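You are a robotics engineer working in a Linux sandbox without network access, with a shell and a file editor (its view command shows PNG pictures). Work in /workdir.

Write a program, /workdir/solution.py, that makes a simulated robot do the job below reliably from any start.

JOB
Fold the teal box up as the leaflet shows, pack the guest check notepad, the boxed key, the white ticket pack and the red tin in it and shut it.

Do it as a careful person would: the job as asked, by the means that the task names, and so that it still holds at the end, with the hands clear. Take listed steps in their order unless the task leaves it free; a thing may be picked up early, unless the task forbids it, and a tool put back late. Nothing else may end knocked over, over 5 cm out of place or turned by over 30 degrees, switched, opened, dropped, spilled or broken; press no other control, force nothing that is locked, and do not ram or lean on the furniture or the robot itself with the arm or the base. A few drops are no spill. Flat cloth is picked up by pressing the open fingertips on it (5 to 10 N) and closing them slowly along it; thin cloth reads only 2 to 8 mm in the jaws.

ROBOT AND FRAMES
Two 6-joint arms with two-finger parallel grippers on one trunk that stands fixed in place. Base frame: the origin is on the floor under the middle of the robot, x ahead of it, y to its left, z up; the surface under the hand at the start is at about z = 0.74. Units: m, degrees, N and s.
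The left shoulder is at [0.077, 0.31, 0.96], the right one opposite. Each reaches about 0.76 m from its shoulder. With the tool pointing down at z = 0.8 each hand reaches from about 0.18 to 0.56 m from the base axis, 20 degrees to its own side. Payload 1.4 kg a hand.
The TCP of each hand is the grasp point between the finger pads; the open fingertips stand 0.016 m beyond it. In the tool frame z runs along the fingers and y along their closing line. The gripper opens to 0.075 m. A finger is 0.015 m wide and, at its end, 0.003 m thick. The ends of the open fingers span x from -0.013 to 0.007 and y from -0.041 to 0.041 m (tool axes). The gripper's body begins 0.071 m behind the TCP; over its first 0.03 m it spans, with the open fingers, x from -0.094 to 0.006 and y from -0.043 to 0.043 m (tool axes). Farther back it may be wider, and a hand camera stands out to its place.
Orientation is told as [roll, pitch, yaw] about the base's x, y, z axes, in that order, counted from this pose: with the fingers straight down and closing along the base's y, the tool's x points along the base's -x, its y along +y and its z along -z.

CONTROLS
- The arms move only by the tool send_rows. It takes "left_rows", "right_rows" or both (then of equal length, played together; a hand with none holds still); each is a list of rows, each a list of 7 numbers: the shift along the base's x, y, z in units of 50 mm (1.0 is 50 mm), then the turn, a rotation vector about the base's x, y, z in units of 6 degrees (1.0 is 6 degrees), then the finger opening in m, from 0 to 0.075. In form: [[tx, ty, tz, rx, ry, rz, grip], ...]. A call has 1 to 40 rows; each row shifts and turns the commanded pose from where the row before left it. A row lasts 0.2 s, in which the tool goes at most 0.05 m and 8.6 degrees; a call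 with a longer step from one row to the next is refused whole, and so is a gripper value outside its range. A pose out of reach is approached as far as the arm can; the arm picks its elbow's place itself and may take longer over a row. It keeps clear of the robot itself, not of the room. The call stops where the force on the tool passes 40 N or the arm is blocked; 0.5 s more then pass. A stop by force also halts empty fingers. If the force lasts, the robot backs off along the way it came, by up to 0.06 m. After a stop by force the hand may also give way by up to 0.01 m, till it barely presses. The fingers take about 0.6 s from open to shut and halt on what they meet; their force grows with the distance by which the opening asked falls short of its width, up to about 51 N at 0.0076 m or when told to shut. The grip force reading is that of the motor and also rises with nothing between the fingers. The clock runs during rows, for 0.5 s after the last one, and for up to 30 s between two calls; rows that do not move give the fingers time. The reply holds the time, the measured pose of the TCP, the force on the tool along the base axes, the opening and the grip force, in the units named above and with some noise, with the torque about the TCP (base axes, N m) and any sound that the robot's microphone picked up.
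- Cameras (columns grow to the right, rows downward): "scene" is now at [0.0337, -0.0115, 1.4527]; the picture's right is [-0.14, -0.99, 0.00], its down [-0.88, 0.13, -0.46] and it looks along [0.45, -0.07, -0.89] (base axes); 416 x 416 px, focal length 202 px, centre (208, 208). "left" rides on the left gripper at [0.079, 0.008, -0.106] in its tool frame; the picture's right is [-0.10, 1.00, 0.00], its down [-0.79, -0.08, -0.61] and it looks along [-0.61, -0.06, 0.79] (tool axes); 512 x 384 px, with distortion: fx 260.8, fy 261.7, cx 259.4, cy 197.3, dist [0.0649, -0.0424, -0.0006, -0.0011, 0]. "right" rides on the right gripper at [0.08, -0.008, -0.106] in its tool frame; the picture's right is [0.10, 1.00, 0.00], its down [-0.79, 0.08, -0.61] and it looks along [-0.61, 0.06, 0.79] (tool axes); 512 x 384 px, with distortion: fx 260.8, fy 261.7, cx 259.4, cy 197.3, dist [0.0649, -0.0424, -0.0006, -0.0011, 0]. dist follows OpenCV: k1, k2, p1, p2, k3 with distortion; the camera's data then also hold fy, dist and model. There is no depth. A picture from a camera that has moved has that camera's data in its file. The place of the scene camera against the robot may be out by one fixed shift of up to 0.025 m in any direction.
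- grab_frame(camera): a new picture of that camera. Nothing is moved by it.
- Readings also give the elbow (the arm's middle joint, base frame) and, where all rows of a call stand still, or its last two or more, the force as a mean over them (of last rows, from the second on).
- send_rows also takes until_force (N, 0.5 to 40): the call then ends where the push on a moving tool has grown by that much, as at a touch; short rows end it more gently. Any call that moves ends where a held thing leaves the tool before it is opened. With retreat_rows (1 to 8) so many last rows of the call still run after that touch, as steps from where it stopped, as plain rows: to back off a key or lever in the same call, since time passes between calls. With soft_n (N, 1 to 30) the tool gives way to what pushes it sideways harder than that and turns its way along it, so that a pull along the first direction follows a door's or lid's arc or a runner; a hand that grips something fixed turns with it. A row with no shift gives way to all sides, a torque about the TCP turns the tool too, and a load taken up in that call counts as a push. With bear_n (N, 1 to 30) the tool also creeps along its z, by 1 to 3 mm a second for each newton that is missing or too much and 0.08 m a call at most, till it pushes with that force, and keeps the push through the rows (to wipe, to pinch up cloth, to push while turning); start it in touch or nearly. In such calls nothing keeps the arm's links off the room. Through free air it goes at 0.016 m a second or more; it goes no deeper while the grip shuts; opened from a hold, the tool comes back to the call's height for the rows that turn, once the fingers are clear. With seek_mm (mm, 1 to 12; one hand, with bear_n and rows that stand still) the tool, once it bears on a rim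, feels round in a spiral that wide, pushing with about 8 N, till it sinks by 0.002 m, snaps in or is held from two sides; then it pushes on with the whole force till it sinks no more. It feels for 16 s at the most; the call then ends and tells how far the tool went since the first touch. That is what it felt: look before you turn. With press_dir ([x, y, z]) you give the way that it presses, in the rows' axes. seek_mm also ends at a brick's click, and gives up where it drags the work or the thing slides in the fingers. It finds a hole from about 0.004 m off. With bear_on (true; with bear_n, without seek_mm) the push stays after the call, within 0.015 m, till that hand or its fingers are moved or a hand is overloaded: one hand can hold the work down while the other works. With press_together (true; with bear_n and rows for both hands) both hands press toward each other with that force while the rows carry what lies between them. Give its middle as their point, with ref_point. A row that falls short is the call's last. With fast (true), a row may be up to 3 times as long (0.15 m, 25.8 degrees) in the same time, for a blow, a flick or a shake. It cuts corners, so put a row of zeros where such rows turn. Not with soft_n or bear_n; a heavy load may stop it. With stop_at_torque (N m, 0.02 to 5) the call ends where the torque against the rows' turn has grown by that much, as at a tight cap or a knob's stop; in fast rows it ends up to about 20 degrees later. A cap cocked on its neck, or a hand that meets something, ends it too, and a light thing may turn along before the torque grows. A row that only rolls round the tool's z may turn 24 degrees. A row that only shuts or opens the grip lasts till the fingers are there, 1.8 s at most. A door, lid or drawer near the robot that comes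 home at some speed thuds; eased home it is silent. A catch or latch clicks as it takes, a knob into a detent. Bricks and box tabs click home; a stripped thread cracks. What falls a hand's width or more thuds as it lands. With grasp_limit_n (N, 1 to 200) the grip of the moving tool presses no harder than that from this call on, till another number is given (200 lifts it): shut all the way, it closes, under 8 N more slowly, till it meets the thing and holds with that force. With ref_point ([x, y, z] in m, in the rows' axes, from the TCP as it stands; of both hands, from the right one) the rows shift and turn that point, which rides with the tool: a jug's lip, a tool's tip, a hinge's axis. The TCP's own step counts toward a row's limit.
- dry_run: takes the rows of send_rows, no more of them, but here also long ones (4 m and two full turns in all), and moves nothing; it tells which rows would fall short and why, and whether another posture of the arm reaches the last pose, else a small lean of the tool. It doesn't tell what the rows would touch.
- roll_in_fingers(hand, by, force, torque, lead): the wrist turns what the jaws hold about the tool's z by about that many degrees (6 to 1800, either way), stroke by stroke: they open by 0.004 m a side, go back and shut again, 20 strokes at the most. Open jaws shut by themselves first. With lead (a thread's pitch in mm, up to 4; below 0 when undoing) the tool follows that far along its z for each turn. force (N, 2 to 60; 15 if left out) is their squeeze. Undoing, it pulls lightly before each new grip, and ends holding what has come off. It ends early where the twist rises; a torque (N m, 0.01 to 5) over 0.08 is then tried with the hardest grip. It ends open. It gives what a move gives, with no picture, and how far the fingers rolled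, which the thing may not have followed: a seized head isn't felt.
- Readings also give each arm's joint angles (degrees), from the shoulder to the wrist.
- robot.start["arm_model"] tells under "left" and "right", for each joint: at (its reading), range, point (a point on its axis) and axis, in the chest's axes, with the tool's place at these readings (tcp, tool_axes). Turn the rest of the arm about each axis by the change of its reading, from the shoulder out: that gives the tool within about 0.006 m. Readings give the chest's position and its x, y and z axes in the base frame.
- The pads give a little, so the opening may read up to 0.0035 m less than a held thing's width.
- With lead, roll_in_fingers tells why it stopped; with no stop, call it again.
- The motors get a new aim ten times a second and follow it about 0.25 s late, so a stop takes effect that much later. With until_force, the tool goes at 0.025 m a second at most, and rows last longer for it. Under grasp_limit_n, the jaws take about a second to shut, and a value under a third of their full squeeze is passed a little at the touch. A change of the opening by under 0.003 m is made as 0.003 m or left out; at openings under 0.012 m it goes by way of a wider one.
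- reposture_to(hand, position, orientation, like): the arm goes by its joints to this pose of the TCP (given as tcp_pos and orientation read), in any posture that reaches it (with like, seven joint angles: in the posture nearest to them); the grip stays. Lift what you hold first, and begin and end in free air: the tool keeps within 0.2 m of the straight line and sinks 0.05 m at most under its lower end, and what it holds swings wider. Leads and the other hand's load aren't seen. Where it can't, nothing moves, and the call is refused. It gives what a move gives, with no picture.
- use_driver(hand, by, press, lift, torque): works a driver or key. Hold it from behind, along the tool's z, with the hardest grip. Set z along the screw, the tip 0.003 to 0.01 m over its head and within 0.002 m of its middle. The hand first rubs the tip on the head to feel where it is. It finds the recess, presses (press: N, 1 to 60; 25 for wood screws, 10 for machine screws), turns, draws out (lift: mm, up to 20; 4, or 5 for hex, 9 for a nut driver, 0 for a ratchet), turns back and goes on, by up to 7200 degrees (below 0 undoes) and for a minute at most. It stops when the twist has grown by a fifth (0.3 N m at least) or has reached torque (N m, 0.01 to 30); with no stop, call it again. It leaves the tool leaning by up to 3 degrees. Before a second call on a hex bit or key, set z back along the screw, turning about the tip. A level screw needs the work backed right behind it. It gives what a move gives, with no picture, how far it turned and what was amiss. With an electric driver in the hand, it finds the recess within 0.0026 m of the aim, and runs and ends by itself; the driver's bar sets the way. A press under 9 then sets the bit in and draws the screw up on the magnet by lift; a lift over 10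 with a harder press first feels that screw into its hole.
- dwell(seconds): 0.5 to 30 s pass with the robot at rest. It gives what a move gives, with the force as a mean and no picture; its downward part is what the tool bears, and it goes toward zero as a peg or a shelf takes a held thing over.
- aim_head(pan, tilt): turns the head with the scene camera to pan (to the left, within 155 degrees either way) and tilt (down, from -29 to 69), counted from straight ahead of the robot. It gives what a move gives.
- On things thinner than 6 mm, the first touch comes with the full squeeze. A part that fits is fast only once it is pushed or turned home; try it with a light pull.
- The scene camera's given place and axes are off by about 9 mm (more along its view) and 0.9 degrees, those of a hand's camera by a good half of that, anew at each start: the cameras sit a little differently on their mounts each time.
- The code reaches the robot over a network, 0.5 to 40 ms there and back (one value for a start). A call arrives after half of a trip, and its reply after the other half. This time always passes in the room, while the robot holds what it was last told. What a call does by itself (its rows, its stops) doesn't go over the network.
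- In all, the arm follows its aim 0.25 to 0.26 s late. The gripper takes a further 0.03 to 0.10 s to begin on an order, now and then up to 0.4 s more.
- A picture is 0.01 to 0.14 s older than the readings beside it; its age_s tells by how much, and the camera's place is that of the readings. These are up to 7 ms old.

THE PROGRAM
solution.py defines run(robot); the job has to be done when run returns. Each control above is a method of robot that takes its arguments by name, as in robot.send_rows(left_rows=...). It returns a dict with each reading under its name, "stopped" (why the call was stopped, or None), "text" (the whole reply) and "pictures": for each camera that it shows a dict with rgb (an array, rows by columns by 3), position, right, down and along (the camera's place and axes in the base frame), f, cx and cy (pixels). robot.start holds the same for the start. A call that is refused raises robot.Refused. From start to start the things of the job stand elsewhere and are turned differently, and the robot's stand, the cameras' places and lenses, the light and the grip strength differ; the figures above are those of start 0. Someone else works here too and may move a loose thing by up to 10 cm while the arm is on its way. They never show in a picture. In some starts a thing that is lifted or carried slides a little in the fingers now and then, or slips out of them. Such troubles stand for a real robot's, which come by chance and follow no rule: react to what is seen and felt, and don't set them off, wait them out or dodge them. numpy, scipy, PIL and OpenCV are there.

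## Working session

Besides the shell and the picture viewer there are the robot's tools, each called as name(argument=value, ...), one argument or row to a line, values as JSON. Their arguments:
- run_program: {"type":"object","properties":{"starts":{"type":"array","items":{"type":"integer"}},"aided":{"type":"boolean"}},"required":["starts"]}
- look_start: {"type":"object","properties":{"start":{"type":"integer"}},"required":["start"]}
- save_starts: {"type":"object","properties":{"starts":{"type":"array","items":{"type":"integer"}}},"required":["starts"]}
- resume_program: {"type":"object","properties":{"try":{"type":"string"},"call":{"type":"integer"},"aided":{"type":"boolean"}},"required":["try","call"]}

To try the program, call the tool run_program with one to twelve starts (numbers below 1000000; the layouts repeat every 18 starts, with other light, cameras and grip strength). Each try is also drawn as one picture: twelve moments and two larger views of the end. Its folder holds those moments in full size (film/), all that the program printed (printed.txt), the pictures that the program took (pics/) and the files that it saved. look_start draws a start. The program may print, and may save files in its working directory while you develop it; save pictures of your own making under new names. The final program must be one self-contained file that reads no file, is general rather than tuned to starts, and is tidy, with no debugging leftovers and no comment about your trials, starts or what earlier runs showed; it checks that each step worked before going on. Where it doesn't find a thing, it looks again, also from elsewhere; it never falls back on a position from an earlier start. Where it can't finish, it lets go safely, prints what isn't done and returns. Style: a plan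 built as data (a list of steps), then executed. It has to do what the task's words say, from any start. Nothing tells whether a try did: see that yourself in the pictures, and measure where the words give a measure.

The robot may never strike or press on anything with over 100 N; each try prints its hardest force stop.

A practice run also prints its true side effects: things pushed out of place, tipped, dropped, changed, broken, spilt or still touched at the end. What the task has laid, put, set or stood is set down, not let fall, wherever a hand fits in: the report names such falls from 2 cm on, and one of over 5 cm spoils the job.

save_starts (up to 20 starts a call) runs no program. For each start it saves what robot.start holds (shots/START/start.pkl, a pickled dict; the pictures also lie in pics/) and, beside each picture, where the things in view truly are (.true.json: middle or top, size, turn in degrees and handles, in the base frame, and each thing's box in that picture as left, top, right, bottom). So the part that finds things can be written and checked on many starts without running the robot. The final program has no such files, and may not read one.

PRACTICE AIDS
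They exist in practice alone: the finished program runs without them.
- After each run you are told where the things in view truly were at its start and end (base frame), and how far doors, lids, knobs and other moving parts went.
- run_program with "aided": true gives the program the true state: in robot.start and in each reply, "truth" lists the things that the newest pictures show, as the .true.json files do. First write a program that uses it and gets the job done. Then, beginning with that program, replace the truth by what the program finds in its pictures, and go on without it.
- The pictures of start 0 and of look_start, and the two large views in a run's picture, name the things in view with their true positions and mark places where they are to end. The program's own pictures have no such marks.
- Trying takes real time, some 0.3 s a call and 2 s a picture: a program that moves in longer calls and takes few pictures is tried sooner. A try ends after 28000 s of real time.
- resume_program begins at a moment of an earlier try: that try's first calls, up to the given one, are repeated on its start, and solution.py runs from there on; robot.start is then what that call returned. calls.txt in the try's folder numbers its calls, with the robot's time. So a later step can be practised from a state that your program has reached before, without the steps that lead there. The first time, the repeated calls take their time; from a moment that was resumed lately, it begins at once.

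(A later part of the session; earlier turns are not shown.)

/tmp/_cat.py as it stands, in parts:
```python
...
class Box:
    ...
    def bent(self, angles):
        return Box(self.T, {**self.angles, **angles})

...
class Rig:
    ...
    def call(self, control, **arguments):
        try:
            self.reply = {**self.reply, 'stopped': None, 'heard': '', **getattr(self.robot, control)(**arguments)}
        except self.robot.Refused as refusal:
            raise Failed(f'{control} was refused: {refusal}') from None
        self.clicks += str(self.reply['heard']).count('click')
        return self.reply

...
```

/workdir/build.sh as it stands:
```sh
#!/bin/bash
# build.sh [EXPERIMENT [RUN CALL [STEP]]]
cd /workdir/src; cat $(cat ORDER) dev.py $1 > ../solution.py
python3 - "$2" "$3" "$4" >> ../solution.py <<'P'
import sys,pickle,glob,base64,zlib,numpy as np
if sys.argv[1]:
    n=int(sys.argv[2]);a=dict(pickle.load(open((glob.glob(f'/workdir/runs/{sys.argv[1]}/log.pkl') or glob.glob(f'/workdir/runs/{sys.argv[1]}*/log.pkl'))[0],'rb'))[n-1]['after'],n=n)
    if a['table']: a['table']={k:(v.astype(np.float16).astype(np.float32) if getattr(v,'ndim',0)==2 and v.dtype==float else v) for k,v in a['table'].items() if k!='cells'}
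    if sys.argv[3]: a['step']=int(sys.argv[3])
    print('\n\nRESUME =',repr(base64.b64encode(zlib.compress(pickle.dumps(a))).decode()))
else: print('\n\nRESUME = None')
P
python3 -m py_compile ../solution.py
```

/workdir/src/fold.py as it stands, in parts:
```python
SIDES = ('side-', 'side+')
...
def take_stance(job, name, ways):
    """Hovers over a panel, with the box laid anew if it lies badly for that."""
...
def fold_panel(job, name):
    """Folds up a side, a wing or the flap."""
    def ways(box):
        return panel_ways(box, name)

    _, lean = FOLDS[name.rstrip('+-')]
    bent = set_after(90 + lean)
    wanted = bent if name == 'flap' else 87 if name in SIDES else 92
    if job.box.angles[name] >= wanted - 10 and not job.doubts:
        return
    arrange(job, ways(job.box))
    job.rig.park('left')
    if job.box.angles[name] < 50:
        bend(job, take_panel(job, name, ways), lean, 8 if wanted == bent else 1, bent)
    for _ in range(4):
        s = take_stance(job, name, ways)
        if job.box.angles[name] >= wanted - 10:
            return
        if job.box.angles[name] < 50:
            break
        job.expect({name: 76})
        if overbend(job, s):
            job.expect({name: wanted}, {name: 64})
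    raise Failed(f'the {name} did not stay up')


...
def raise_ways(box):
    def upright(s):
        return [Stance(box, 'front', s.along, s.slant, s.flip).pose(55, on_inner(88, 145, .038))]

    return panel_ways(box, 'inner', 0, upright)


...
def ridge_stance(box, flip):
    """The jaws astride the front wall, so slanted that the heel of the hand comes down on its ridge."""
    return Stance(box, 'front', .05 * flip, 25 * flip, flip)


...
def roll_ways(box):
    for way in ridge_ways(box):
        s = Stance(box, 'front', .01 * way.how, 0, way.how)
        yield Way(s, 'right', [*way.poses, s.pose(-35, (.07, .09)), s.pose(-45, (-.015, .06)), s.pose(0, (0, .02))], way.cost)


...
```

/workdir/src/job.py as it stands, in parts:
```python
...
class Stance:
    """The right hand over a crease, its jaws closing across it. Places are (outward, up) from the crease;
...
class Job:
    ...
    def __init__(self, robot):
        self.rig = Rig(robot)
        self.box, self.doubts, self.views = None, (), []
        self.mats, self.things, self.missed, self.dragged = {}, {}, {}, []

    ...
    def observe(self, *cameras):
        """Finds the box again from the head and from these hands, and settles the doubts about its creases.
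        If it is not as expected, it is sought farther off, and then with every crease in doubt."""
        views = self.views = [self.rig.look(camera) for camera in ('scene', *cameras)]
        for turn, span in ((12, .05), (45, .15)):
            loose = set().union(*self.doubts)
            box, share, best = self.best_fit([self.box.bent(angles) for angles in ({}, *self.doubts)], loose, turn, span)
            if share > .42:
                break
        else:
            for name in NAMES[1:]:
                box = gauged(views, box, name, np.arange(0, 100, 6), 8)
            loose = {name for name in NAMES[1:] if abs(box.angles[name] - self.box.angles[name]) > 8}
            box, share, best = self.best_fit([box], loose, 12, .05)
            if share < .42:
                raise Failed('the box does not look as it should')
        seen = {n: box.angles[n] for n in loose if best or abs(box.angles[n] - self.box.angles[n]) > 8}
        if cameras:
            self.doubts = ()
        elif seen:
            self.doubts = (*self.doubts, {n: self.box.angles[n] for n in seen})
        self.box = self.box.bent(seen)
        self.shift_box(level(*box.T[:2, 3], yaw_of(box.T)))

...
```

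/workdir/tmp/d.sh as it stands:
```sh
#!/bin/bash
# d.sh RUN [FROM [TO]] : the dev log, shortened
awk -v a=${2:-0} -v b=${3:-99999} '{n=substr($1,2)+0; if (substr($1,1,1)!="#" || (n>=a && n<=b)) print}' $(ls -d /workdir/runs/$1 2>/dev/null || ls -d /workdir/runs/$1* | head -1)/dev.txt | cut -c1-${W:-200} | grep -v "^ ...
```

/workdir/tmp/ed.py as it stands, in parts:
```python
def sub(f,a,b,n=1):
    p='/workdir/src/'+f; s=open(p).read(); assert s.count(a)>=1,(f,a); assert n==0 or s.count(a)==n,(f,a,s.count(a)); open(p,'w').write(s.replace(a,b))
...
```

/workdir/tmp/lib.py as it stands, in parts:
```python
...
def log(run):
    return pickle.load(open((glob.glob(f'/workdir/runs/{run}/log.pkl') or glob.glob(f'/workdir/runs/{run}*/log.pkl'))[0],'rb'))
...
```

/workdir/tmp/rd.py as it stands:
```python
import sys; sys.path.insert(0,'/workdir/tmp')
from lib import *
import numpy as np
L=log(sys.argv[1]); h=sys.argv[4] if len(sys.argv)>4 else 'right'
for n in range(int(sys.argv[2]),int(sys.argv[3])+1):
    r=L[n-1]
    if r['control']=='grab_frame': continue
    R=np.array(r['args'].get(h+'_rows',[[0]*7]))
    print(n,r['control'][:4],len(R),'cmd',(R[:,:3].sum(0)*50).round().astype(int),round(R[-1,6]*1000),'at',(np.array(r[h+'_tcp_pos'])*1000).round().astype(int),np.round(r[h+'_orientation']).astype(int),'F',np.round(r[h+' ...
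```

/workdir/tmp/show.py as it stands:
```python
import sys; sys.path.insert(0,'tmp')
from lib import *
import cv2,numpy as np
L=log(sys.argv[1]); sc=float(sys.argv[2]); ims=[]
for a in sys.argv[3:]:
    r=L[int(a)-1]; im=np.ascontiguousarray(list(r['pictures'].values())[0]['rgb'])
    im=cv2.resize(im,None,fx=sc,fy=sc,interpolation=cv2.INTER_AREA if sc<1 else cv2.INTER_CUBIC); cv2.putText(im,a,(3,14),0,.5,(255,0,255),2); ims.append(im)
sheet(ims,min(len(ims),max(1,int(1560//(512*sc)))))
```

```bash
cd /workdir && grep -n "\] \*\|) \* flat" src/{kin,body,cam,box,fit,table,rig,calib,job,fold,pack,shut,plan}.py | cut -c1-170; cat tmp/ed.py; cat src/rig.py src/shut.py
```

```text
src/kin.py:102:    r = .02 + UPPER * np.sin(upper) + FORE[0] * np.cos(fore) + FORE[1] * np.sin(fore) - WRIST * np.sin(pitch)
src/kin.py:103:    z = .96 + UPPER * np.cos(upper) - FORE[0] * np.sin(fore) + FORE[1] * np.cos(fore) - WRIST * np.cos(pitch)
src/box.py:78:            hidden |= (s > 0) & ((1 - s) * far > slack) & (depth_inside(PANELS[name][3], e[:2] + s[:, None] * (P - e)[:, :2]) > 0)
src/fit.py:50:    S = uv[:, None] + out[:, None] * steps[:, None]
src/fit.py:154:        score = match[i, j] * cell ** 2
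src/table.py:67:    tone[..., 0] -= sheen(tone[..., 0] * free, cell)
src/table.py:153:                          np.maximum(self.read(self.tall, points - .15 * height[..., None] * EX), height - .28))
src/rig.py:118:        rows = self.rows_to(stations + stations[-1:] * rest, step, turn)
src/rig.py:132:            miss = (T - self.pose(hand))[:3, 3] * (1, 1, 0)
src/rig.py:152:        return [start] * 3 * int(pressing) + up[1:] + best[:-1] + down[::-1]
src/calib.py:38:    unexplained = np.diag(np.r_[[.001] * 3, [.0035] * 3] ** 2)
src/job.py:235:    job.shift_box(shifted(job.box.T, (rig.pose('right') - T)[:3, 3] * (1, 1, 0)))
src/fold.py:96:        text += f" | {s.lean(rig):.0f} {s.tip(rig, -rig.gap('right') / 2)[0] * 1000:.0f} {rig.gap('right') * 1000:.0f} {rig.reply['right_grip_force']:.0f} 
src/fold.py:123:    job.right(path[:1] * 4, gaps[0] + np.linspace(.0105, 0, 4), grasp_limit_n=200, rest=2)
src/fold.py:252:    out, top = K[:3, :3] @ rot(EY, -angle) @ EX, K[:3, 1] * np.sign(K[2, 1])
src/fold.py:422:    arrange(job, hold_ways(job.box), roll_ways(job.box), *[raise_ways(job.box)] * flat)
src/pack.py:35:        finds.append(find_thing(view, mat, box, name, box.T[:3, 3] + SLOTS[name][2] * EZ, HX, lambda points: 9 * ~in_tray(points) - .25))
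src/pack.py:202:    (shift, turn), ahead = seen, unit(way.poses[0][:3, 0] * (1, 1, 0))
src/shut.py:40:    bending = [(HALF, .122, 10, .036)] * int(box.angles['flap'] < 45) + [(HALF, .119, 45, .036), (HALF, .116, 65, .037), (HALF, .113, 85, .037)]
src/shut.py:41:    bending += [(HALF, .11, 102, .036)] + [(HALF, .108, bend, .035)] * 2
def sub(f,a,b,n=1):
    p='/workdir/src/'+f; s=open(p).read(); assert s.count(a)>=1,(f,a); assert n==0 or s.count(a)==n,(f,a,s.count(a)); open(p,'w').write(s.replace(a,b))
def between(f,a,b,new):
    """replace from the start of a up to the start of b"""
    p='/workdir/src/'+f; s=open(p).read(); i=s.index(a); j=s.index(b,i+1) if b else len(s); open(p,'w').write(s[:i]+new+s[j:])


class Failed(Exception):
    """A step that did not come off."""


class Rig:
    """The two arms and the cameras. Its poses are real ones: the motors' readings put right by the calibration."""

    def __init__(self, robot):
        self.robot = robot
        self.reply = robot.start
        self.table, self.head, self.clicks = None, None, 0
        self.forget_calibration()
        self.aim = {h: self.read_pose(h) for h in HANDS}
        self.grip = {h: float(np.clip(self.gap(h), 0, OPEN)) for h in HANDS}

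    def forget_calibration(self):
        self.offsets = {h: np.zeros(6) for h in HANDS}
        self.bases = {h: np.eye(4) for h in HANDS}
        self.mounts = {camera: np.eye(4) for camera in (*HANDS, 'scene')}

    def call(self, control, **arguments):
        try:
            self.reply = {**self.reply, 'stopped': None, 'heard': '', **getattr(self.robot, control)(**arguments)}
        except self.robot.Refused as refusal:
            raise Failed(f'{control} was refused: {refusal}') from None
        self.clicks += str(self.reply['heard']).count('click')
        return self.reply

    def gap(self, hand):
        return self.reply[hand + '_finger_gap']

    def force(self, hand):
        return np.array(self.reply[hand + '_contact_force'])

    def torque(self, hand):
        return np.array(self.reply[hand + '_wrist_torque'])

    def read_pose(self, hand):
        R = Rot.from_euler('xyz', self.reply[hand + '_orientation'], degrees=True).as_matrix()
        return frame(R @ DOWN, self.reply[hand + '_tcp_pos'])

    def to_real(self, hand, T):
        q = inverse(hand, T)
        return self.bases[hand] @ forward(hand, q + sag(q) + self.offsets[hand])

    def motor_angles(self, hand, poses, reach=np.inf):
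        q = inverse(hand, inv(self.bases[hand]) @ poses, reach) - self.offsets[hand]
        return q - sag(q)

    def to_motor(self, hand, T):
        """The pose to ask the motors for, held within their range."""
        return forward(hand, np.clip(self.motor_angles(hand, T, REACH), *(Q_RANGE + (1, -1)).T))

    def pose(self, hand):
        return self.to_real(hand, self.read_pose(hand))

    def target(self, hand):
        return self.to_real(hand, self.aim[hand])

    def joints(self, hand):
        return inverse(hand, self.pose(hand))

    def room(self, hand, poses, spare=0.0):
        """By how many degrees poses keep within the arm's range, or by how many millimetres off what stands on the table."""
        room = joint_room(hand, self.motor_angles(hand, poses), spare)
        if self.table is None:
            return room
        return np.minimum(room, 1000 * self.table.clearance(apply_all(poses, HAND_OUTLINE)).min(-1))

    def rows_to(self, stations, step, turn):
        """Cuts the way from the hands' aims through the stations into pieces of one row each."""
        last, rows = {h: self.aim[h] for h in stations[0]}, []
        for station in stations:
            length = max(max(np.linalg.norm(T[:3, 3] - last[h][:3, 3]) / step, np.linalg.norm(turn_between(last[h], T)) / turn)
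                         for h, (T, _) in station.items())
            pieces = max(int(np.ceil(length - 1e-6)), 1)
            rows += [{h: (blend(last[h], T, (k + 1) / pieces), gap) for h, (T, gap) in station.items()} for k in range(pieces)]
            last = {h: T for h, (T, _) in station.items()}
        return rows

    def send(self, rows, options):
        """Plays rows. Gives how many of them were begun."""
        arguments = {}
        for h in rows[0]:
            poses = [self.aim[h]] + [row[h][0] for row in rows]
            arguments[h + '_rows'] = [np.r_[(B - A)[:3, 3] / .05, turn_between(A, B) / 6, row[h][1]].tolist()
                                      for A, B, row in zip(poses, poses[1:], rows)]
        reply = self.call('send_rows', **arguments, **options)
        short = [h for h in rows[0] if f'{h} hand out of reach' in reply['text']]
        cause = reply['stopped'] or (reply['text'].partition('out of reach')[2] if short else '')
        done = min(int(re.search(r'row (\d+)|$', cause)[1] or len(rows)), len(rows))
        for h, (T, gap) in rows[done - 1].items():
            self.aim[h], self.grip[h] = T, gap
        if reply['stopped']:
            self.aim = {h: self.read_pose(h) for h in HANDS}
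        for h in rows[0] if reply['stopped'] else short:
            self.take_up(h, self.read_pose(h))
        self.reply['stopped'] = reply['stopped']
        return done

    def take_up(self, hand, T):
        """Rows only tell changes, and after a stop it is not known what they start from: this sets the hand's aim outright."""
        self.aim[hand] = T
        with contextlib.suppress(Failed):
            self.call('reposture_to', hand=hand, position=T[:3, 3].tolist(), like=self.reply[hand + '_joint angles'],
                      orientation=Rot.from_matrix(T[:3, :3] @ DOWN).as_euler('xyz', degrees=True).tolist())

    def move(self, paths, grip=None, step=0.04, turn=7.0, rest=0, **options):
        """Takes the hands through lists of poses, in step with each other. Tells whether they got to the end.

        A hand's grip is one opening, or one for each of its poses."""
        hands, count = {*paths, *(grip or {})}, max(map(len, paths.values()), default=1)
        ways = {h: [self.to_motor(h, T) for T in paths.get(h, ())] or [self.aim[h]] for h in HANDS}
        gaps = {h: np.broadcast_to({**self.grip, **(grip or {})}[h], count) for h in HANDS}
        stations = [{h: (ways[h][min(i, len(ways[h]) - 1)], float(gaps[h][i])) for h in HANDS} for i in range(count)]
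        rows = self.rows_to(stations + stations[-1:] * rest, step, turn)
        while rows:
            done = self.send([{h: row[h] for h in hands} for row in rows[:40]], options)
            stopped = self.reply['stopped']
            if stopped and 'left the tool' not in stopped:
                return False
            if stopped:
                hands, done = HANDS, min(done, len(rows) - 1)
            rows = rows[done:] and self.rows_to(rows[done:], step, turn)
        return True

    def make_up(self, hand, T):
        """Makes up for what the soft arm has stayed short of a pose, along the table."""
        for _ in range(2):
            miss = (T - self.pose(hand))[:3, 3] * (1, 1, 0)
            if np.linalg.norm(miss) > .002:
                self.move({hand: [shifted(self.target(hand), np.clip(.8 * miss, -.012, .012))]}, rest=1)

    def route(self, hand, T, height):
        """A way through free air: ease off whatever the hand presses on, straight up to a height, over by the joints, straight down."""
        pressing = np.linalg.norm((self.target(hand) - self.pose(hand))[:3, 3]) > .015
        start = self.pose(hand) if pressing else self.target(hand)
        height = min(height, max(start[2, 3], T[2, 3])) if np.linalg.norm((T - start)[:2, 3]) < .04 else height
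        up, down = ([shifted(end, EZ * rise) for rise in np.linspace(0, most, int(np.ceil(most / .045)) + 1)]
                    for end in (start, T) for most in [max(height - end[2, 3], 0)])
        a, b = (np.clip(inverse(hand, way[-1], REACH), *Q_RANGE.T) for way in (up, down))
        count = int(max(np.abs(b - a).max() / 7, np.linalg.norm(down[-1][:3, 3] - up[-1][:3, 3]) / .035)) + 1
        s = np.linspace(0, 1, count + 1)[1:, None]

        def over(reach_first):
            share = s + reach_first * s * (1 - s) * (-1, 1, 1, 1, -1, -1)
            return [shifted(P, EZ * max(height - P[2, 3], 0)) for q in a + (b - a) * share for P in [forward(hand, q)]]

        best = max(map(over, (0, 1, -1)), key=lambda way: self.room(hand, np.array(way[:-1])).min(initial=20) if count > 1 else 0)
        return [start] * 3 * int(pressing) + up[1:] + best[:-1] + down[::-1]

    def travel(self, targets, height=TABLE + .13, **options):
        if not self.move({h: self.route(h, T, height) for h, T in targets.items()}, step=.048, turn=8.4, **options):
            raise Failed(f"an arm was stopped on its way: {self.reply['stopped']}")
        if any(np.linalg.norm((T - self.pose(h))[:3, 3]) > .04 for h, T in targets.items()):
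            raise Failed('an arm did not get where it was sent')

    def park_pose(self, hand):
        return frame(rot(EZ, 30 * SIDE[hand]) @ DOWN, [.24, .45 * SIDE[hand], 1.0])

    def park(self, *hands):
        away = [h for h in hands if np.linalg.norm((self.target(h) - self.park_pose(h))[:3, 3]) > .03]
        if away:
            self.travel({h: self.park_pose(h) for h in away}, height=TABLE + .19)

    def aim_head(self, pan, tilt):
        if self.head != (pan, tilt):
            self.call('aim_head', pan=pan, tilt=tilt)
            self.head = (pan, tilt)

    def look(self, camera):
        view = View(self.call('grab_frame', camera=camera)['pictures'][camera])
        view.camera, view.told = camera, view.T
        view.tool = self.read_pose(camera) if camera in HANDS else None
        view.T = self.camera_pose(view)
        view.free &= 1 - view.covered([BEAM], 3)
        for hand in HANDS:
            parts = arm_parts(hand, self.joints(hand), self.gap(hand))
            view.free &= 1 - view.covered(parts[:FINGER_PARTS + 1] if hand == camera else parts, 4 if camera == 'scene' else 7)
        return view

    def camera_pose(self, view):
        if view.tool is None:
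            return view.told @ self.mounts['scene']
        return self.to_real(view.camera, view.tool) @ inv(view.tool) @ view.told @ self.mounts[view.camera]


LID = LID_END - LID_Y
SHUT = {'back': 89, 'lid': 91, 'flap': 88}
HALF, TUCKED = 57, 117
PUSHED = {'back': 88, 'lid': HALF}

# How the lid may stand once it has been pushed at and let go.
AJAR = {'back': 84, 'lid': 60, 'flap': 53}, {'back': 70, 'lid': 50}, {'back': 53, 'lid': 50}, {'back': 50, 'lid': 30}, {'back': 42, 'lid': 5}


def on_lid(lid, radius, down=0.0, flap=90, back=90):
    """(outward, up) from the front wall's crease: a spot on the lid's outside, or so far down the flap's."""
    way = 180 - back - lid
    place = np.array([-2 * HY, 0]) + polar(LID_Y - HY, 180 - back) + polar(radius, way)
    return place + (polar(down, way - flap) + polar(CARD / 2, way - flap + 90) if down else polar(CARD / 2, way + 90))


def push_path(s, box, scoop):
    """One finger goes behind the lid's end and pushes it up and over, till the flap nears the front wall."""
    def behind(back, lid, off=0.0):
        lean = np.interp(back + lid, (25, 95, 150), (scoop, 10, 5))
        slope = min(180 - back - lid, 90 + lean)
        return s.pose(lean, on_lid(lid, LID, back=back) - polar(.02, slope) + polar(off, slope + 90), -OPEN / 2)

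    start = box.angles['back'], box.angles['lid']
    upright = 88, max(start[1], 8)
    states = np.vstack([np.linspace(start, upright, 5), np.linspace(upright, (90, HALF), 4)[1:]])
    return [behind(*start, .018) @ frame(None, -back * EZ) for back in (.075, 0)] + [behind(*state) for state in states]


def pinching(lid, radius, flap, down):
    """The two fingertips' places: one on the lid, the other on the flap."""
    return np.array([on_lid(lid, radius), on_lid(lid, LID, down, flap)])


def tuck_tips(box, bend=TUCKED):
    """Ways for the fingertips: the outer one bends the flap in, both lead it behind the front wall, and the outer one lets go."""
    start = on_lid(HALF, .122)
    bending = [(HALF, .122, 10, .036)] * int(box.angles['flap'] < 45) + [(HALF, .119, 45, .036), (HALF, .116, 65, .037), (HALF, .113, 85, .037)]
    bending += [(HALF, .11, 102, .036)] + [(HALF, .108, bend, .035)] * 2
    leading = [(65, .108, bend, .033), (72, .107, bend, .028), (78, .106, bend - 7, .02)]
    return ([np.array([start, start + polar(OPEN, 5)])] + [pinching(*state) for state in bending], [pinching(*state) for state in leading],
            [np.array([on_lid(80, .106), outer]) for outer in ((.003, .068), (.02, .086))])


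def shut_ways(box):
    for slant, flip in itertools.product((0, 15, -15, 25, -25, 32), (1, -1)):
        s = Stance(box, 'front', 0, slant, flip)
        tuck = [s.pose(*s.spanning(*tips)[:2]) for way in tuck_tips(box) for tips in way]
        for scoop in (30, 20):
            yield Way((s, scoop), 'right', push_path(s, box, scoop) + tuck, abs(slant) / 5 + (30 - scoop) / 5)


def brace_ways(box):
    """The left hand's fingertips behind the back wall, so that the box cannot give way."""
    for lean, flip in itertools.product((45, 50, 53, 38), (1, -1)):
        point = apply(box.T, [0, HY + .001 + .006 * np.cos(np.radians(lean)), .04])
        T = tip_pose(box.T[:3, :3] @ rot(EX, -lean) @ axes(-EZ, flip * EY), point)
        poses = [shifted(T, box.T[:3, :3] @ [0, .035, .015]), T]
        yield Way(poses, 'left', poses, abs(lean - 50) / 10 + (flip < 0))


def push_lid(job):
    """Ends with a fingertip on the lid, which stands two thirds shut. Gives the hand's stance."""
    rig = job.rig
    s, scoop = job.choose(shut_ways(job.box), 'the lid')
    rig.travel({'right': push_path(s, job.box, scoop)[0]}, grip={'right': OPEN}, height=TABLE + .25, rest=2)
    job.observe('right')
    if job.box.angles['lid'] < 10:
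        job.box = gauged(job.views, job.box, 'back', np.arange(10, 56, 2), -3)
    s.anchor(job.box)
    path, before = push_path(s, job.box, scoop), {name: job.box.angles[name] for name in PUSHED}
    job.expect(PUSHED, before, *AJAR[2:])
    job.right(path, step=.015, rest=2)
    trace(job, s, 'pushed', True)
    job.observe('right')
    job.expect({}, before, *AJAR)
    if job.box.angles['back'] < 75:
        raise Failed('the lid did not come up with the finger')
    s.anchor(job.box)
    return s


def follow(job, s, way, lag):
    """Takes the fingertips along a way, making up for what the flap's spring holds the soft arm back. Gives that lag."""
    for a, b in zip(way, way[1:]):
        spans = [s.spanning(*tips) for tips in np.linspace(a, b, 4)[1:]]
        job.right([s.pose(lean, place + lag) for lean, place, _ in spans], [gap for _, _, gap in spans], rest=1, grasp_limit_n=200)
        miss = b[1] - s.tip(job.rig, job.rig.gap('right') / 2)
        trace(job, s, f'tuck {(1000 * miss).round()} {(1000 * lag).round()}', True)
        lag = np.clip(lag + .8 * miss, (-.016, -.006), .004)
    return lag


def tuck(job, s):
    """Gets the flap behind the front wall. If its edge lands on the wall, it is lifted and bent farther."""
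    bending, leading, leaving = tuck_tips(job.box)
    lag = follow(job, s, bending, np.zeros(2))
    for bend in (TUCKED + 6, TUCKED + 12, None):
        lag = follow(job, s, bending[-1:] + leading, lag)
        if s.tip(job.rig, job.rig.gap('right') / 2)[1] < leading[-1][1, 1] + .007 or not bend:
            break
        last = leading[-1]
        bending, leading, _ = tuck_tips(job.box, bend)
        lag = follow(job, s, [last] + bending[-2:], lag)
    spans = [s.spanning(*tips) for tips in leaving]
    job.right([s.pose(lean, place) for lean, place, _ in spans], [gap for _, _, gap in spans], step=.006, rest=1)
    trace(job, s, 'left', True)


def shut(job):
    """Pushes the lid over, tucks its flap in behind the front wall and lowers it."""
    rig = job.rig
    rig.park(*HANDS)
    job.observe()
    if job.box.angles['lid'] > 82:
        return
    arrange(job, shut_ways(job.box), brace_ways(job.box))
    s = push_lid(job)
    away, behind = job.choose(brace_ways(job.box), 'the back wall')
    rig.travel({'left': away}, grip={'left': .06}, height=TABLE + .08)
    rig.move({'left': [behind]}, step=.015, rest=1)
    job.expect(AJAR[0], *AJAR[1:], {**AJAR[0], 'flap': 25}, SHUT)
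    tuck(job, s)
    lowering = [s.pose(12, on_lid(lid, .106), -rig.gap('right') / 2) for lid in (84, 91)]
    job.right(lowering, step=.005, rest=2)
    rig.call('dwell', seconds=15)
    trace(job, s, 'lowered', True)
    job.right([shifted(lowering[-1], up * EZ) for up in (.01, .09)], step=.01, rest=2)
    rig.move({'left': [away]})
    rig.park('left')
    rig.call('dwell', seconds=10)
    job.observe('right')
    rig.park('right')
    if job.box.angles['lid'] < 82:
        raise Failed('the lid did not stay shut')
```

```bash
cd /workdir && cp -r src old/src12 && cat > tmp/p.py <<'E'
import sys; sys.path.insert(0,'tmp')
from ed import *
sub('fold.py',"*[raise_ways(job.box)] * flat)","*([raise_ways(job.box)] if flat else []))")
sub('fold.py',"return Stance(box, 'front', .05 * flip, 25 * flip, flip)","return Stance(box, 'front', .055 * flip, 25 * flip, flip)")
sub('fold.py',"s = Stance(box, 'front', .01 * way.how, 0, way.how)","s = Stance(box, 'front', .025 * way.how, 0, way.how)")
sub('fold.py','''    for _ in range(4):
        s = take_stance(job, name, ways)
        if job.box.angles[name] >= wanted - 10:
            return
        if job.box.angles[name] < 50:
            break
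''','''    for tries in range(5):
        s = take_stance(job, name, ways)
        leans_out = name in SIDES and tries < 3 and job.measured[name] < wanted - 3.5
        if job.box.angles[name] >= wanted - 10 and not leans_out:
            return
        if job.box.angles[name] < 50 or tries == 4:
            break
''')
sub('job.py',"self.box, self.doubts, self.views = None, (), []","self.box, self.doubts, self.views, self.measured = None, (), [], {}")
sub('job.py',"        self.box = self.box.bent(seen)\n","        self.box, self.measured = self.box.bent(seen), box.angles\n")
E
python3 tmp/p.py && ./build.sh "" 079_start27 412 7
```

```text
(no output)
```

resume_program(
  try="079_start27",
  call=412,
  aided=true,
)

```text
start 27: the program ran to its end; ended at 1389 s after 453 calls; force stops 2, the hardest at 40 N; side effects: none; picture: runs/080_start27/film.png
truly, at the start (base frame, m): teal box middle [0.486, -0.332, 0.741], turned 38.0 degrees; guest check notepad middle [0.552, 0.13, 0.748], turned -171.0 degrees; teal box inside top [0.485, -0.331, 0.742], turned 38.0 degrees; boxed key middle [0.4, 0.094, 0.748], turned 91.0 degrees; white ticket pack middle [0.681, 0.037, 0.748], turned -118.0 degrees; red tin middle [0.519, 0.012, 0.748], turned -148.0 degrees; teal box left lid wing middle [0.267, -0.244, 0.741], turned to 0.0 degrees (shut 90.0, open 0.0); teal box left back ear middle [0.322, -0.331, 0.741], turned to 0.0 degrees (shut 90.0, open 0.0); teal box lid flap middle [0.305, -0.099, 0.741], turned to 0.0 degrees (shut 90.0, open 0.0); teal box lid middle [0.363, -0.174, 0.741], turned to 0.0 degrees (shut 90.0, open 0.0); teal box back wall middle [0.423, -0.252, 0.741], turned to -0.0 degrees (shut 90.0, open 0.0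); teal box right lid wing middle [0.454, -0.098, 0.741], turned to 0.0 degrees (shut 90.0, open 0.0); teal box left side middle [0.384, -0.411, 0.741], turned to 0.0 degrees (shut 90.0, open 0.0); teal box right back ear middle [0.525, -0.173, 0.741], turned to 0.0 degrees (shut 90.0, open 0.0); teal box left front ear middle [0.447, -0.491, 0.741], turned to -0.0 degrees (shut 90.0, open 0.0); teal box right side middle [0.587, -0.253, 0.741], turned to -0.0 degrees (shut 90.0, open 0.0)
truly, at the end (base frame, m): white ticket pack middle [0.48, -0.38, 0.766], turned -76.0 degrees; red tin middle [0.469, -0.321, 0.766], turned -126.0 degrees; teal box left lid wing middle [0.381, -0.378, 0.775], turned to 90.2 degrees (shut 90.0, open 0.0); teal box left side middle [0.377, -0.381, 0.769], turned to 89.3 degrees (shut 90.0, open 0.0); teal box wall top middle [0.494, -0.426, 0.796], turned to 87.0 degrees (shut 90.0, open 0.0); teal box lid middle [0.474, -0.35, 0.796], turned to 92.2 degrees (shut 90.0, open 0.0); teal box lid flap middle [0.492, -0.42, 0.772], turned to 87.7 degrees (shut 90.0, open 0.0); teal box inner wall middle [0.493, -0.423, 0.769], turned to 92.3 degrees (shut 90.0, open 0.0); teal box front wall middle [0.494, -0.428, 0.769], turned to 89.5 degrees (shut 90.0, open 0.0); teal box back wall middle [0.457, -0.282, 0.769], turned to 87.8 degrees (shut 90.0, open 0.0); short divider middle [0.416, -0.675, 0.755], turned -90.0 degrees; short divider middle [0.45, -0.675, 0.755], turned -90.0 degrees; divider rest middle [0.45, -0.675, 0.746], turned -90.0 degrees; long divider middle [0.484, -0.675, 0.755], turned -90.0 degrees; teal box right back ear middle [0.527, -0.267, 0.769], turned to 89.6 degrees (shut 90.0, open 0.0); teal box right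 lid wing middle [0.568, -0.33, 0.775], turned to 93.6 degrees (shut 90.0, open 0.0)
truly, parts that move: teal box left lid wing turns from 90 (shut) to 0 (open) degrees: 0 at the start, 0 to 152.5 on the way, 90.2 at the end; teal box left back ear turns from 90 (shut) to 0 (open) degrees: 0 at the start, -20.8 to 152.6 on the way, 83.5 at the end; teal box lid flap turns from 90 (shut) to 0 (open) degrees: 0 at the start, 0 to 112.9 on the way, 87.7 at the end; teal box lid turns from 90 (shut) to 0 (open) degrees: 0 at the start, -2.3 to 92.2 on the way, 92.2 at the end; teal box back wall turns from 90 (shut) to 0 (open) degrees: -0 at the start, -0.8 to 90.4 on the way, 87.8 at the end; teal box right lid wing turns from 90 (shut) to 0 (open) degrees: 0 at the start, 0 to 157.6 on the way, 93.6 at the end; teal box left side turns from 90 (shut) to 0 (open) degrees: 0 at the start, 0 to 146.6 on the way, 89.3 at the end; teal box right back ear turns from 90 (shut) to 0 (open) degrees: 0 at the start, -2.5 to 151.1 on the way, 89.6 at the end
done 865
```

```bash
cd /workdir && W=170 tmp/d.sh 080_start27 412 520 | grep -v "choose\|arrange" | head -50; grep -n "! stop" runs/080_start27/dev.txt | grep -v "left the tool" | cut -c1-220
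```

```text
#412 STEP 7 fold up the front wall and roll the inner wall over the ears t=647
#413  slide right side- along 0.000 slant 0 flip 1 cost 0.0 room 99 (0.418,-0.352,-33) -> (0.455,-0.340,-30)
#416   see right (0.419,-0.350,-33) shares [0.81]  err [ 0 -2  0] inner:59>59/74
#423   see right (0.457,-0.342,-30) shares [0.79]  err [-1  0  0] inner:59>58/74
#430    front up [-17  79  20  53] lean -34.6 gap 45.1 0.5 F [1 2 0] -0.00 front:68 top:32 inner:69 side+:82 (0.459,-0.342,-30)
#439    front rolled [-3  4  2  4] lean 0.3 gap 5.3 54.4 F [-1  0  1] -0.08 front:90 top:56 inner:124 side+:82 (0.459,-0.342,-30)
#442    front heel 0 [-16  33   4  32] lean -3.8 gap 20.4 0.5 F [0 1 0] 0.01 front:89 top:45 inner:108 side+:82 (0.455,-0.341,-31)
#444    front heel 12 [-13  23   7  21] lean -3.6 gap 20.5 0.1 F [ 0 -2 13] -0.03 front:89 top:59 inner:104 side+:82 (0.455,-0.341,-31)
#446    front heel 25 [-19  19   1  17] lean -4.3 gap 20.2 0.0 F [ 3 -3 25] -0.05 front:90 top:84 inner:78 side+:82 (0.455,-0.341,-31)
#448    front heel 0 [-14  26   6  26] lean -1.1 gap 20.4 0.6 F [-1 -2  1] 0.07 front:89 top:66 inner:97 side+:82 (0.455,-0.341,-31)
#452    front heel 8 [-4 23  3 23] lean -0.1 gap 6.3 6.8 F [ 0  0 11] -0.01 front:90 top:70 inner:111 side+:82 (0.455,-0.341,-31)
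#454    front heel 15 [-4 21  2 21] lean -0.1 gap 6.3 6.7 F [ 0  2 15] -0.04 front:90 top:74 inner:106 side+:82 (0.455,-0.341,-31)
#455   heard click, click
#456    front heel 28 [-4 18  3 18] lean -0.1 gap 6.4 6.6 F [ 0 -3 28] 0.03 front:90 top:89 inner:92 side+:82 (0.455,-0.341,-31)
#458    front heel 30 [-7 18  0 18] lean -0.5 gap 6.5 7.4 F [ 4  0 26] -0.03 front:90 top:89 inner:91 side+:82 (0.455,-0.341,-31)
#463   see right (0.454,-0.342,-31) shares [0.81, 0.74, 0.73] [159, 141, 120] err [ 0 -2  0] front:90>91/90 top:88>87/89 inner:92>91/91
#463 STEP 8 fold up the first wing t=716
#464  slide right side- along 0.000 slant 0 flip -1 cost 0.0 room 99 (0.454,-0.342,-31) -> (0.575,-0.380,45)
#467   see right (0.453,-0.341,-31) shares [0.69]  err [-2 -2  0] 
#474   see right (0.577,-0.383,45) shares [0.7]  err [-3 -1  0] 
#477   see right (0.577,-0.382,45) shares [0.87]  err [-3  0  0] 
#480    wing- planted [-11   1  59   1] lean -0.6 gap 69.8 0.1 F [ 1  0 14] 0.52 
#486    wing- pry | 2 -8 58 10 19 | 4 -8 58 10 20 | 12 -8 56 10 19 | 21 -0 13 0 16 [ 0  1 12  6] lean 21.4 gap 13.3 0.0 F [-4  1 16] 0.06 wing-:9 (0.577,-0.382,45)
#490   see right (0.575,-0.384,46) shares [0.86, 0.88, 0.84, 0.8] [204, 205, 187, 175] err [-2  1  1] wing-:0>12/9
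#498    wing- climbed [-8 42 -7 42] lean -2.2 gap 0.9 53.8 F [1 1 7] 0.08 wing-:87 (0.585,-0.377,45)
#501    wing- held [-24  35 -24  36] lean 30.9 gap 0.9 54.0 F [ 1 -1  4] 0.00 wing-:121 (0.585,-0.377,45)
#507   see right (0.579,-0.380,45) shares [0.87]  err [-4  0  0] 
#511    wing- pinned [-32   1  31   4] lean 2.8 gap 63.8 0.1 F [ 0  1 15] 0.47 
#520    wing- swept [-31   1 -22   8] lean 38.6 gap 11.7 3.7 F [ 0  0 10] -0.15 wing-:152 (0.582,-0.378,45)
124:#753   ! stop ['drag', 'shift_thing', 'pack'] stopped in row 18 (right hand): the force on the tool passed its limit at 40 N (the readings are from after th []
129:#764   ! stop ['drag', 'shift_thing', 'pack'] stopped in row 8 (left hand): the force on the tool passed its limit at 40 N (the readings are from after the  []
```

```bash
cd /workdir && W=190 tmp/d.sh 080_start27 690 800 | head -60; python3 tmp/rd.py 080_start27 746 756 right | cut -c1-200; python3 tmp/rd.py 080_start27 760 766 left | cut -c1-200
```

```text
#696   see right (0.468,-0.340,16) shares [0.54]  err [-4  0  1] 
#696  arrange lay_ready (0.468,-0.340,16) worth 7.9 best 8.3 (0.470,-0.340,15) gain 0.3
#696 STEP 13 pack the guest check notepad t=1070
#698   see (0.470,-0.341,16) shares [0.62]  err [-3 -1  1] 
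#699   spot guest check notepad scene (0.559,0.132,98) 1.47 (0.434,-0.416,106) -0.00 true (0.552,0.130,-81) z 0.740
#699  carry guest check notepad left 30 cost 6.0 room 99 merit 19.6 (0.559,0.132,98) -> (0.515,0.115,-150)
#701   spot guest check notepad left (0.547,0.135,100) 1.43 (0.411,-0.422,86) 0.49 true (0.552,0.130,-81) z 0.740
#711   spot guest check notepad left (0.520,0.124,30) 1.45 (0.468,-0.379,-8) 0.25 true (0.523,0.127,30) z 0.740
#711  carry guest check notepad right 30 cost 9.2 room 99 merit -9.4 (0.520,0.124,30) -> (0.461,-0.309,16)
#714   spot guest check notepad right (0.527,0.128,30) 1.53 (0.468,-0.379,-8) 0.25 true (0.523,0.127,30) z 0.740
#721   see right (0.467,-0.339,15) shares [0.57]  err [-5  1  0] 
#727   spot guest check notepad right (0.595,-0.171,50) 0.39 (0.466,-0.304,14) 1.66 true (0.465,-0.305,14) z 0.742
#727 STEP 14 pack the boxed key t=1125
#729   see (0.464,-0.338,15) shares [0.59]  err [-6  0  1] back ear-:91>90/84
#730   spot boxed key scene (0.397,0.096,90) 1.59 (0.515,-0.383,26) -0.18 true (0.400,0.095,91) z 0.740
#730  carry boxed key right 20 cost 4.0 room 99 merit 7.9 (0.397,0.096,90) -> (0.471,-0.362,15)
#732   spot boxed key right (0.394,0.108,92) 0.90 (0.463,-0.379,-8) 0.25 true (0.400,0.095,91) z 0.740
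#739   see right (0.465,-0.334,14) shares [0.55]  err [-5  4  0] back ear-:91>90/84
#745   spot boxed key right (0.606,-0.225,56) 0.40 (0.469,-0.361,14) 1.23 true (0.474,-0.359,14) z 0.742
#745 STEP 15 pack the white ticket pack t=1153
#747   see (0.464,-0.338,15) shares [0.6]  err [-6  0  1] back ear-:91>90/84
#748   spot white ticket pack scene (0.684,0.039,150) 1.66 (0.494,-0.286,102) 0.39 true (0.681,0.037,-28) z 0.740
#748  choose the white ticket pack right  cost -3.1 room 17 merit 11.1
#750   spot white ticket pack right (0.675,0.036,154) 1.21 (0.463,-0.379,-8) 0.25 true (0.681,0.037,-28) z 0.740
#753   ! stop ['drag', 'shift_thing', 'pack'] stopped in row 18 (right hand): the force on the tool passed its limit at 40 N (the readings are from after th []
#757   spot white ticket pack scene (0.693,0.074,140) 1.66 (0.494,-0.286,104) 0.33 true (0.687,0.074,-36) z 0.740
#758   see (0.464,-0.338,15) shares [0.61]  err [-6  1  1] back ear-:91>90/84
#758  choose the white ticket pack left  cost -2.6 room 17 merit 12.6
#760   spot white ticket pack left (0.682,0.070,142) 1.43 (0.463,-0.381,-8) 0.25 true (0.687,0.074,-36) z 0.740
#764   ! stop ['drag', 'shift_thing', 'pack'] stopped in row 8 (left hand): the force on the tool passed its limit at 40 N (the readings are from after the  []
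#768   spot white ticket pack scene (0.684,0.068,144) 1.67 (0.494,-0.285,102) 0.37 true (0.679,0.068,-36) z 0.740
#769   see (0.464,-0.338,15) shares [0.6]  err [-6  1  1] back ear-:91>90/84
#769  choose the white ticket pack left  cost -5.1 room 17 merit 13.4
#771   spot white ticket pack left (0.673,0.061,142) 1.20 (0.463,-0.378,-8) 0.25 true (0.679,0.068,-36) z 0.740
#777   spot white ticket pack scene (0.532,0.160,142) 1.61 (0.494,-0.285,102) 0.38 true (0.528,0.157,-36) z 0.740
#778   see (0.464,-0.338,15) shares [0.6]  err [-6  0  1] back ear-:91>90/84
#778  carry white ticket pack left 10 cost 2.0 room 99 merit 34.3 (0.532,0.160,142) -> (0.415,0.065,120)
#780   spot white ticket pack left (0.522,0.158,144) 1.53 (0.491,-0.367,100) 0.56 true (0.528,0.157,-36) z 0.740
#790   spot white ticket pack left (0.413,0.066,120) 1.50 (0.500,-0.271,110) 0.53 true (0.417,0.068,-60) z 0.740
#790  carry white ticket pack right 0 cost 0.0 room 99 merit 10.3 (0.413,0.066,120) -> (0.471,-0.362,-165)
#793   spot white ticket pack right (0.413,0.066,120) 1.51 (0.404,-0.407,88) 0.47 true (0.417,0.068,-60) z 0.740
#800   see right (0.468,-0.336,14) shares [0.62]  err [-1  1  0] back ear-:91>88/84
746 send 12 cmd [-229  -90  148] 46 at [ 240 -452 1000] [  0   1 -27] F [ 2 -1  2] 46.5 0.1 
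749 send 23 cmd [ 458  447 -197] 30 at [700  -5 809] [ 50  -3 -63] F [-2 -1  0] 29.5 0.2 
751 send 2 cmd [ -4  -1 -20] 0 at [695  -6 784] [ 50  -3 -63] F [ 6  3 -1] 0.0 28.1 
752 send 6 cmd [  0   0 -24] 0 at [694  -6 761] [ 50  -3 -63] F [-2 -1  2] 0.0 28.0 
753 send 23 cmd [-121  146  -52] 0 at [655  62 760] [ 49  -7 -69] F [1 0 0] 0.0 0.0 row 18 (r
754 repo 1 cmd [0 0 0] 0 at [654  61 758] [ 48  -7 -69] F [-6 -4  2] 0.0 0.1 
755 send 3 cmd [ 1 -5 67] 0 at [655  58 824] [ 48  -7 -69] F [ 6  4 -1] 0.0 0.1 
756 send 22 cmd [-415 -507  170] 0 at [ 240 -451  998] [  0   1 -27] F [1 0 1] 0.0 0.0 
761 send 2 cmd [ -5  -2 -20] 0 at [714  87 788] [-50   1  73] F [-5  1  0] 3.0 0.1 
762 send 2 cmd [ 0 -2  0] 0 at [713  84 788] [-50   1  73] F [-1  1  0] 0.0 41.1 
763 send 6 cmd [  0   0 -24] 0 at [712  84 765] [-50   1  73] F [-1  0  1] 0.0 41.6 
764 send 24 cmd [-167  -21  -51] 0 at [708  84 760] [-48   2  72] F [1 1 1] 3.3 0.1 row 8 (le
765 repo 1 cmd [0 0 0] 0 at [708  84 760] [-48   2  72] F [0 0 0] 0.0 0.0 
766 send 3 cmd [ 4  1 70] 0 at [711  86 827] [-48   2  73] F [-4  0  0] 0.0 0.1 
```

```bash
cd /workdir && cat > tmp/x2.py <<'E'
import sys; sys.path.insert(0,'tmp')
from lib import *
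L=log('080_start27')
for k in (752,753,763,764,773,774,775):
    r=L[k-1]
    h='right' if k<760 else 'left'
    print(k,r['control'],r[h+'_joint angles'],r[h+'_tcp_pos'],r['stopped'])
    if k in(764,): print(np.array(r['args']['left_rows']).round(2)[:10]); print(r['text'][:700])
E
python3 tmp/x2.py; grep -h "! stop \['drag" runs/07[5-9]*/dev.txt | cut -c1-120 | wc -l; grep -c "choose the white\|choose the red\|choose the boxed\|choose the guest" runs/07[7-9]*/dev.txt | grep -v ":0"; grep -H "! stop" runs/07[7-9]*/dev.txt | grep -v "left the tool" | cut -c1-170;  python3 tmp/show.py 080_start27 1 750 760 771
```

```text
752 send_rows [20.6, 80.7, 0.0, 42.7, 6.8, 86.8, 83.8] [0.6937, -0.0058, 0.7608] None
753 send_rows [30.5, 77.9, 0.0, 47.0, 7.2, 101.5, 91.4] [0.6547, 0.0624, 0.7602] stopped in row 18 (right hand): the force on the tool passed its limit at 40 N (the readings are from after the stop); the commanded pose is now the measured one
763 send_rows [13.8, 75.6, 0.0, 53.3, 1.3, 86.4, 88.8] [0.7119, 0.0838, 0.765] None
764 send_rows [13.8, 75.8, 0.0, 53.0, 2.8, 86.1, 88.7] [0.708, 0.0835, 0.7599] stopped in row 8 (left hand): the force on the tool passed its limit at 40 N (the readings are from after the stop); the commanded pose is now the measured one
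0
runs/077_start45/dev.txt:11
runs/077_start47/dev.txt:1
runs/077_start70/dev.txt:1
runs/078_start45/dev.txt:32
runs/078_start56/dev.txt:3
runs/078_start59/dev.txt:1
runs/078_start61/dev.txt:2
runs/078_start63/dev.txt:18
runs/079_start43/dev.txt:2
runs/079_start45/dev.txt:5
runs/079_start62/dev.txt:1
runs/079_start63/dev.txt:2
runs/077_start42/dev.txt:#406   ! stop ['climb', 'take_panel', 'fold_panel'] stopped in row 5 (right hand): the force on the tool passed its limit at 40 N (the readings a
runs/077_start50/dev.txt:#402   ! stop ['pry', 'take_panel', 'fold_panel'] stopped in row 3 (right hand): the force on the tool passed its limit at 40 N (the readings are
runs/078_start59/dev.txt:#445   ! stop ['overbend', 'fold_panel', 'carry_out'] stopped in row 2 (right hand): the force on the tool passed its limit at 40 N (the readingsTraceback (most recent call last):
  File "/workdir/tmp/x2.py", line 8, in <module>
    if k in(764,): print(np.array(r['args']['left_rows']).round(2)[:10]); print(r['text'][:700])
                         ^^
NameError: name 'np' is not defined
```

View /workdir/tmp/a.png

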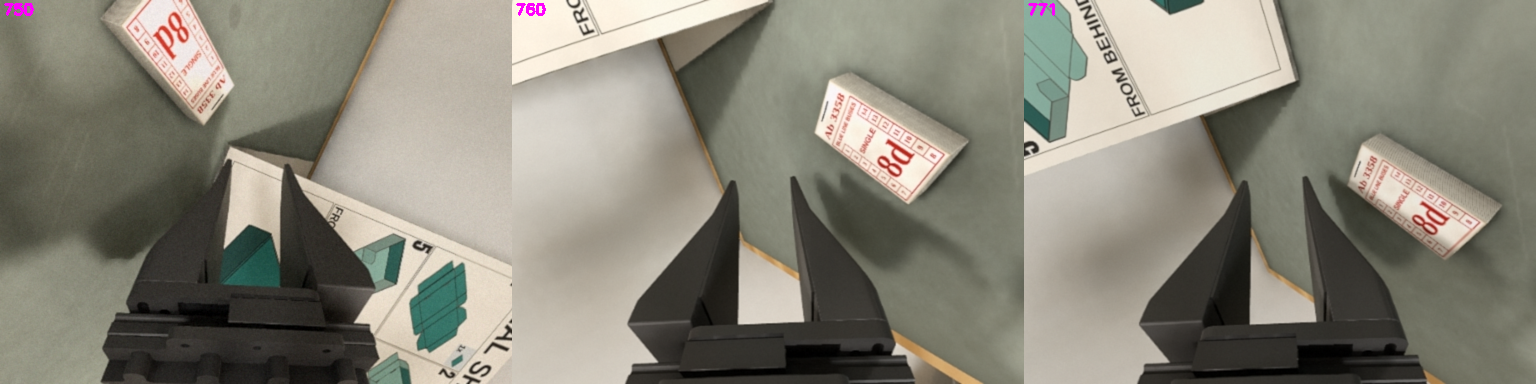

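```bash
cd /workdir && cat src/e_drag.py | head -20; cat > tmp/x2.py <<'E'
import sys; sys.path.insert(0,'tmp')
from lib import *
import numpy as np
np.set_printoptions(suppress=True,linewidth=200)
L=log('080_start27')
r=L[763]
rows=np.array(r['args']['left_rows'])
print(rows.round(2)[:12]); print(r['text'][:900])
open('src/e_rows.py','w').write(f'''

ROWS = {rows.tolist()}


def main(job):
    rig = job.rig
    for k in range(0, 12):
        r = rig.call('send_rows', left_rows=ROWS[k:k + 1])
        print(k, r['left_tcp_pos'], r['left_orientation'], r['left_contact_force'], r['left_wrist_torque'], r['left_finger_gap'], r['left_joint angles'], r['stopped'])
        if k % 2:
            rig.call('grab_frame', camera='left')
''')
E
python3 tmp/x2.py; tail -5 runs/080_start27/calls.txt | cut -c1-150; ./build.sh e_rows.py 080_start27 763; grep -n "def loaded" -A16 src/kin.py
```

```text
def main(job):
    rig = job.rig
    name = TIN

    def tell(tag):
        rig.call('grab_frame', camera='left')
        t = true_thing(name)
        say(tag, 'tip', apply(rig.pose('left'), TIP * EZ), 'aim', apply(rig.target('left'), TIP * EZ), 'F', rig.force('left'), 'true', t[:3, 3])

    tell('start')
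    shift = np.array([-.05, .03, 0])
    for beyond, lean, spin, force in ((.006, 49, 90, 5), (-.008, 49, 90, 5), (-.008, 49, 90, 9), (-.012, 49, 0, 5), (-.012, 55, 90, 5)):
        start = true_thing(name)
        point = start[:3, 3] - unit(shift) * (.02 + beyond) + (THICK - .004 * (beyond > 0)) * EZ
        Ts = [tip_pose(leaning('left', point, lean, 0, s), point) for s in (spin, -spin)]
        T = max(Ts, key=lambda T: rig.room('left', T) - .01 * np.linalg.norm(turn_between(T, rig.pose('left'))))
        say('TRY', beyond, lean, spin, force, rig.room('left', T))
        if rig.room('left', T) < 0:
[[-0.12  0.02 -0.17  0.08  0.26 -0.04  0.  ]
 [-0.12  0.02 -0.17  0.08  0.26 -0.04  0.  ]
 [-0.12  0.02 -0.17  0.08  0.26 -0.04  0.  ]
 [-0.12  0.02 -0.17  0.08  0.26 -0.04  0.  ]
 [-0.12  0.02 -0.17  0.08  0.26 -0.04  0.  ]
 [-0.12  0.02 -0.17  0.08  0.26 -0.04  0.  ]
 [-0.12  0.02 -0.17  0.08  0.26 -0.04  0.  ]
 [-0.17 -0.04  0.01  0.01  0.   -0.    0.  ]
 [-0.17 -0.04  0.01  0.01  0.   -0.    0.  ]
 [-0.17 -0.04  0.01  0.01  0.   -0.    0.  ]
 [-0.17 -0.04  0.01  0.01 -0.01 -0.    0.  ]
 [-0.17 -0.04  0.01  0.01 -0.01 -0.    0.  ]]
clock: 1194.9
left_tcp_pos: [0.708, 0.0835, 0.7599]
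left_orientation: [-48.5, 1.6, 72.4]
left_contact_force: [0.8, 1.3, 0.7]
left_wrist_torque: [-0.04, -0.03, -0.04]
left_finger_gap: 0.0033
left_grip_force: 0.1
left_joint angles: [13.8, 75.8, 0.0, 53.0, 2.8, 86.1, 88.7]
left_elbow: [0.3278, 0.234, 1.0249]
right_tcp_pos: [0.2403, -0.4511, 0.9976]
right_orientation: [-0.1, 0.7, -26.9]
right_contact_force: [-0.7, 0.4, 0.0]
right_wrist_torque: [0.01, -0.02, 0.0]
right_finger_gap: 0.0
right_grip_force: 0.0
right_joint angles: [-37.8, 2.0, 0.0, 98.7, 80.0, 90.2, -10.9]
right_elbow: [0.0828, -0.318, 1.224]
left joints allow a turn about the tool's z of: [210.0, -20.0]
chest position: [0.0001, 0.0, 0.9599]
chest axes: [[1.0, 0.0, 0.0], [0.0, 1.0, 0.0], [0.0, 0.0, 1.0]]
head pan, tilt: [-10.0, 59.9]
stops so far: 2, the hardest at 40 N
stopped in row 8 (left hand): the force on the tool passed it
861 1374.0 s send_rows
862 1384.5 s dwell
863 1384.5 s grab_frame
864 1384.5 s grab_frame
865 1389.4 s send_rows
```

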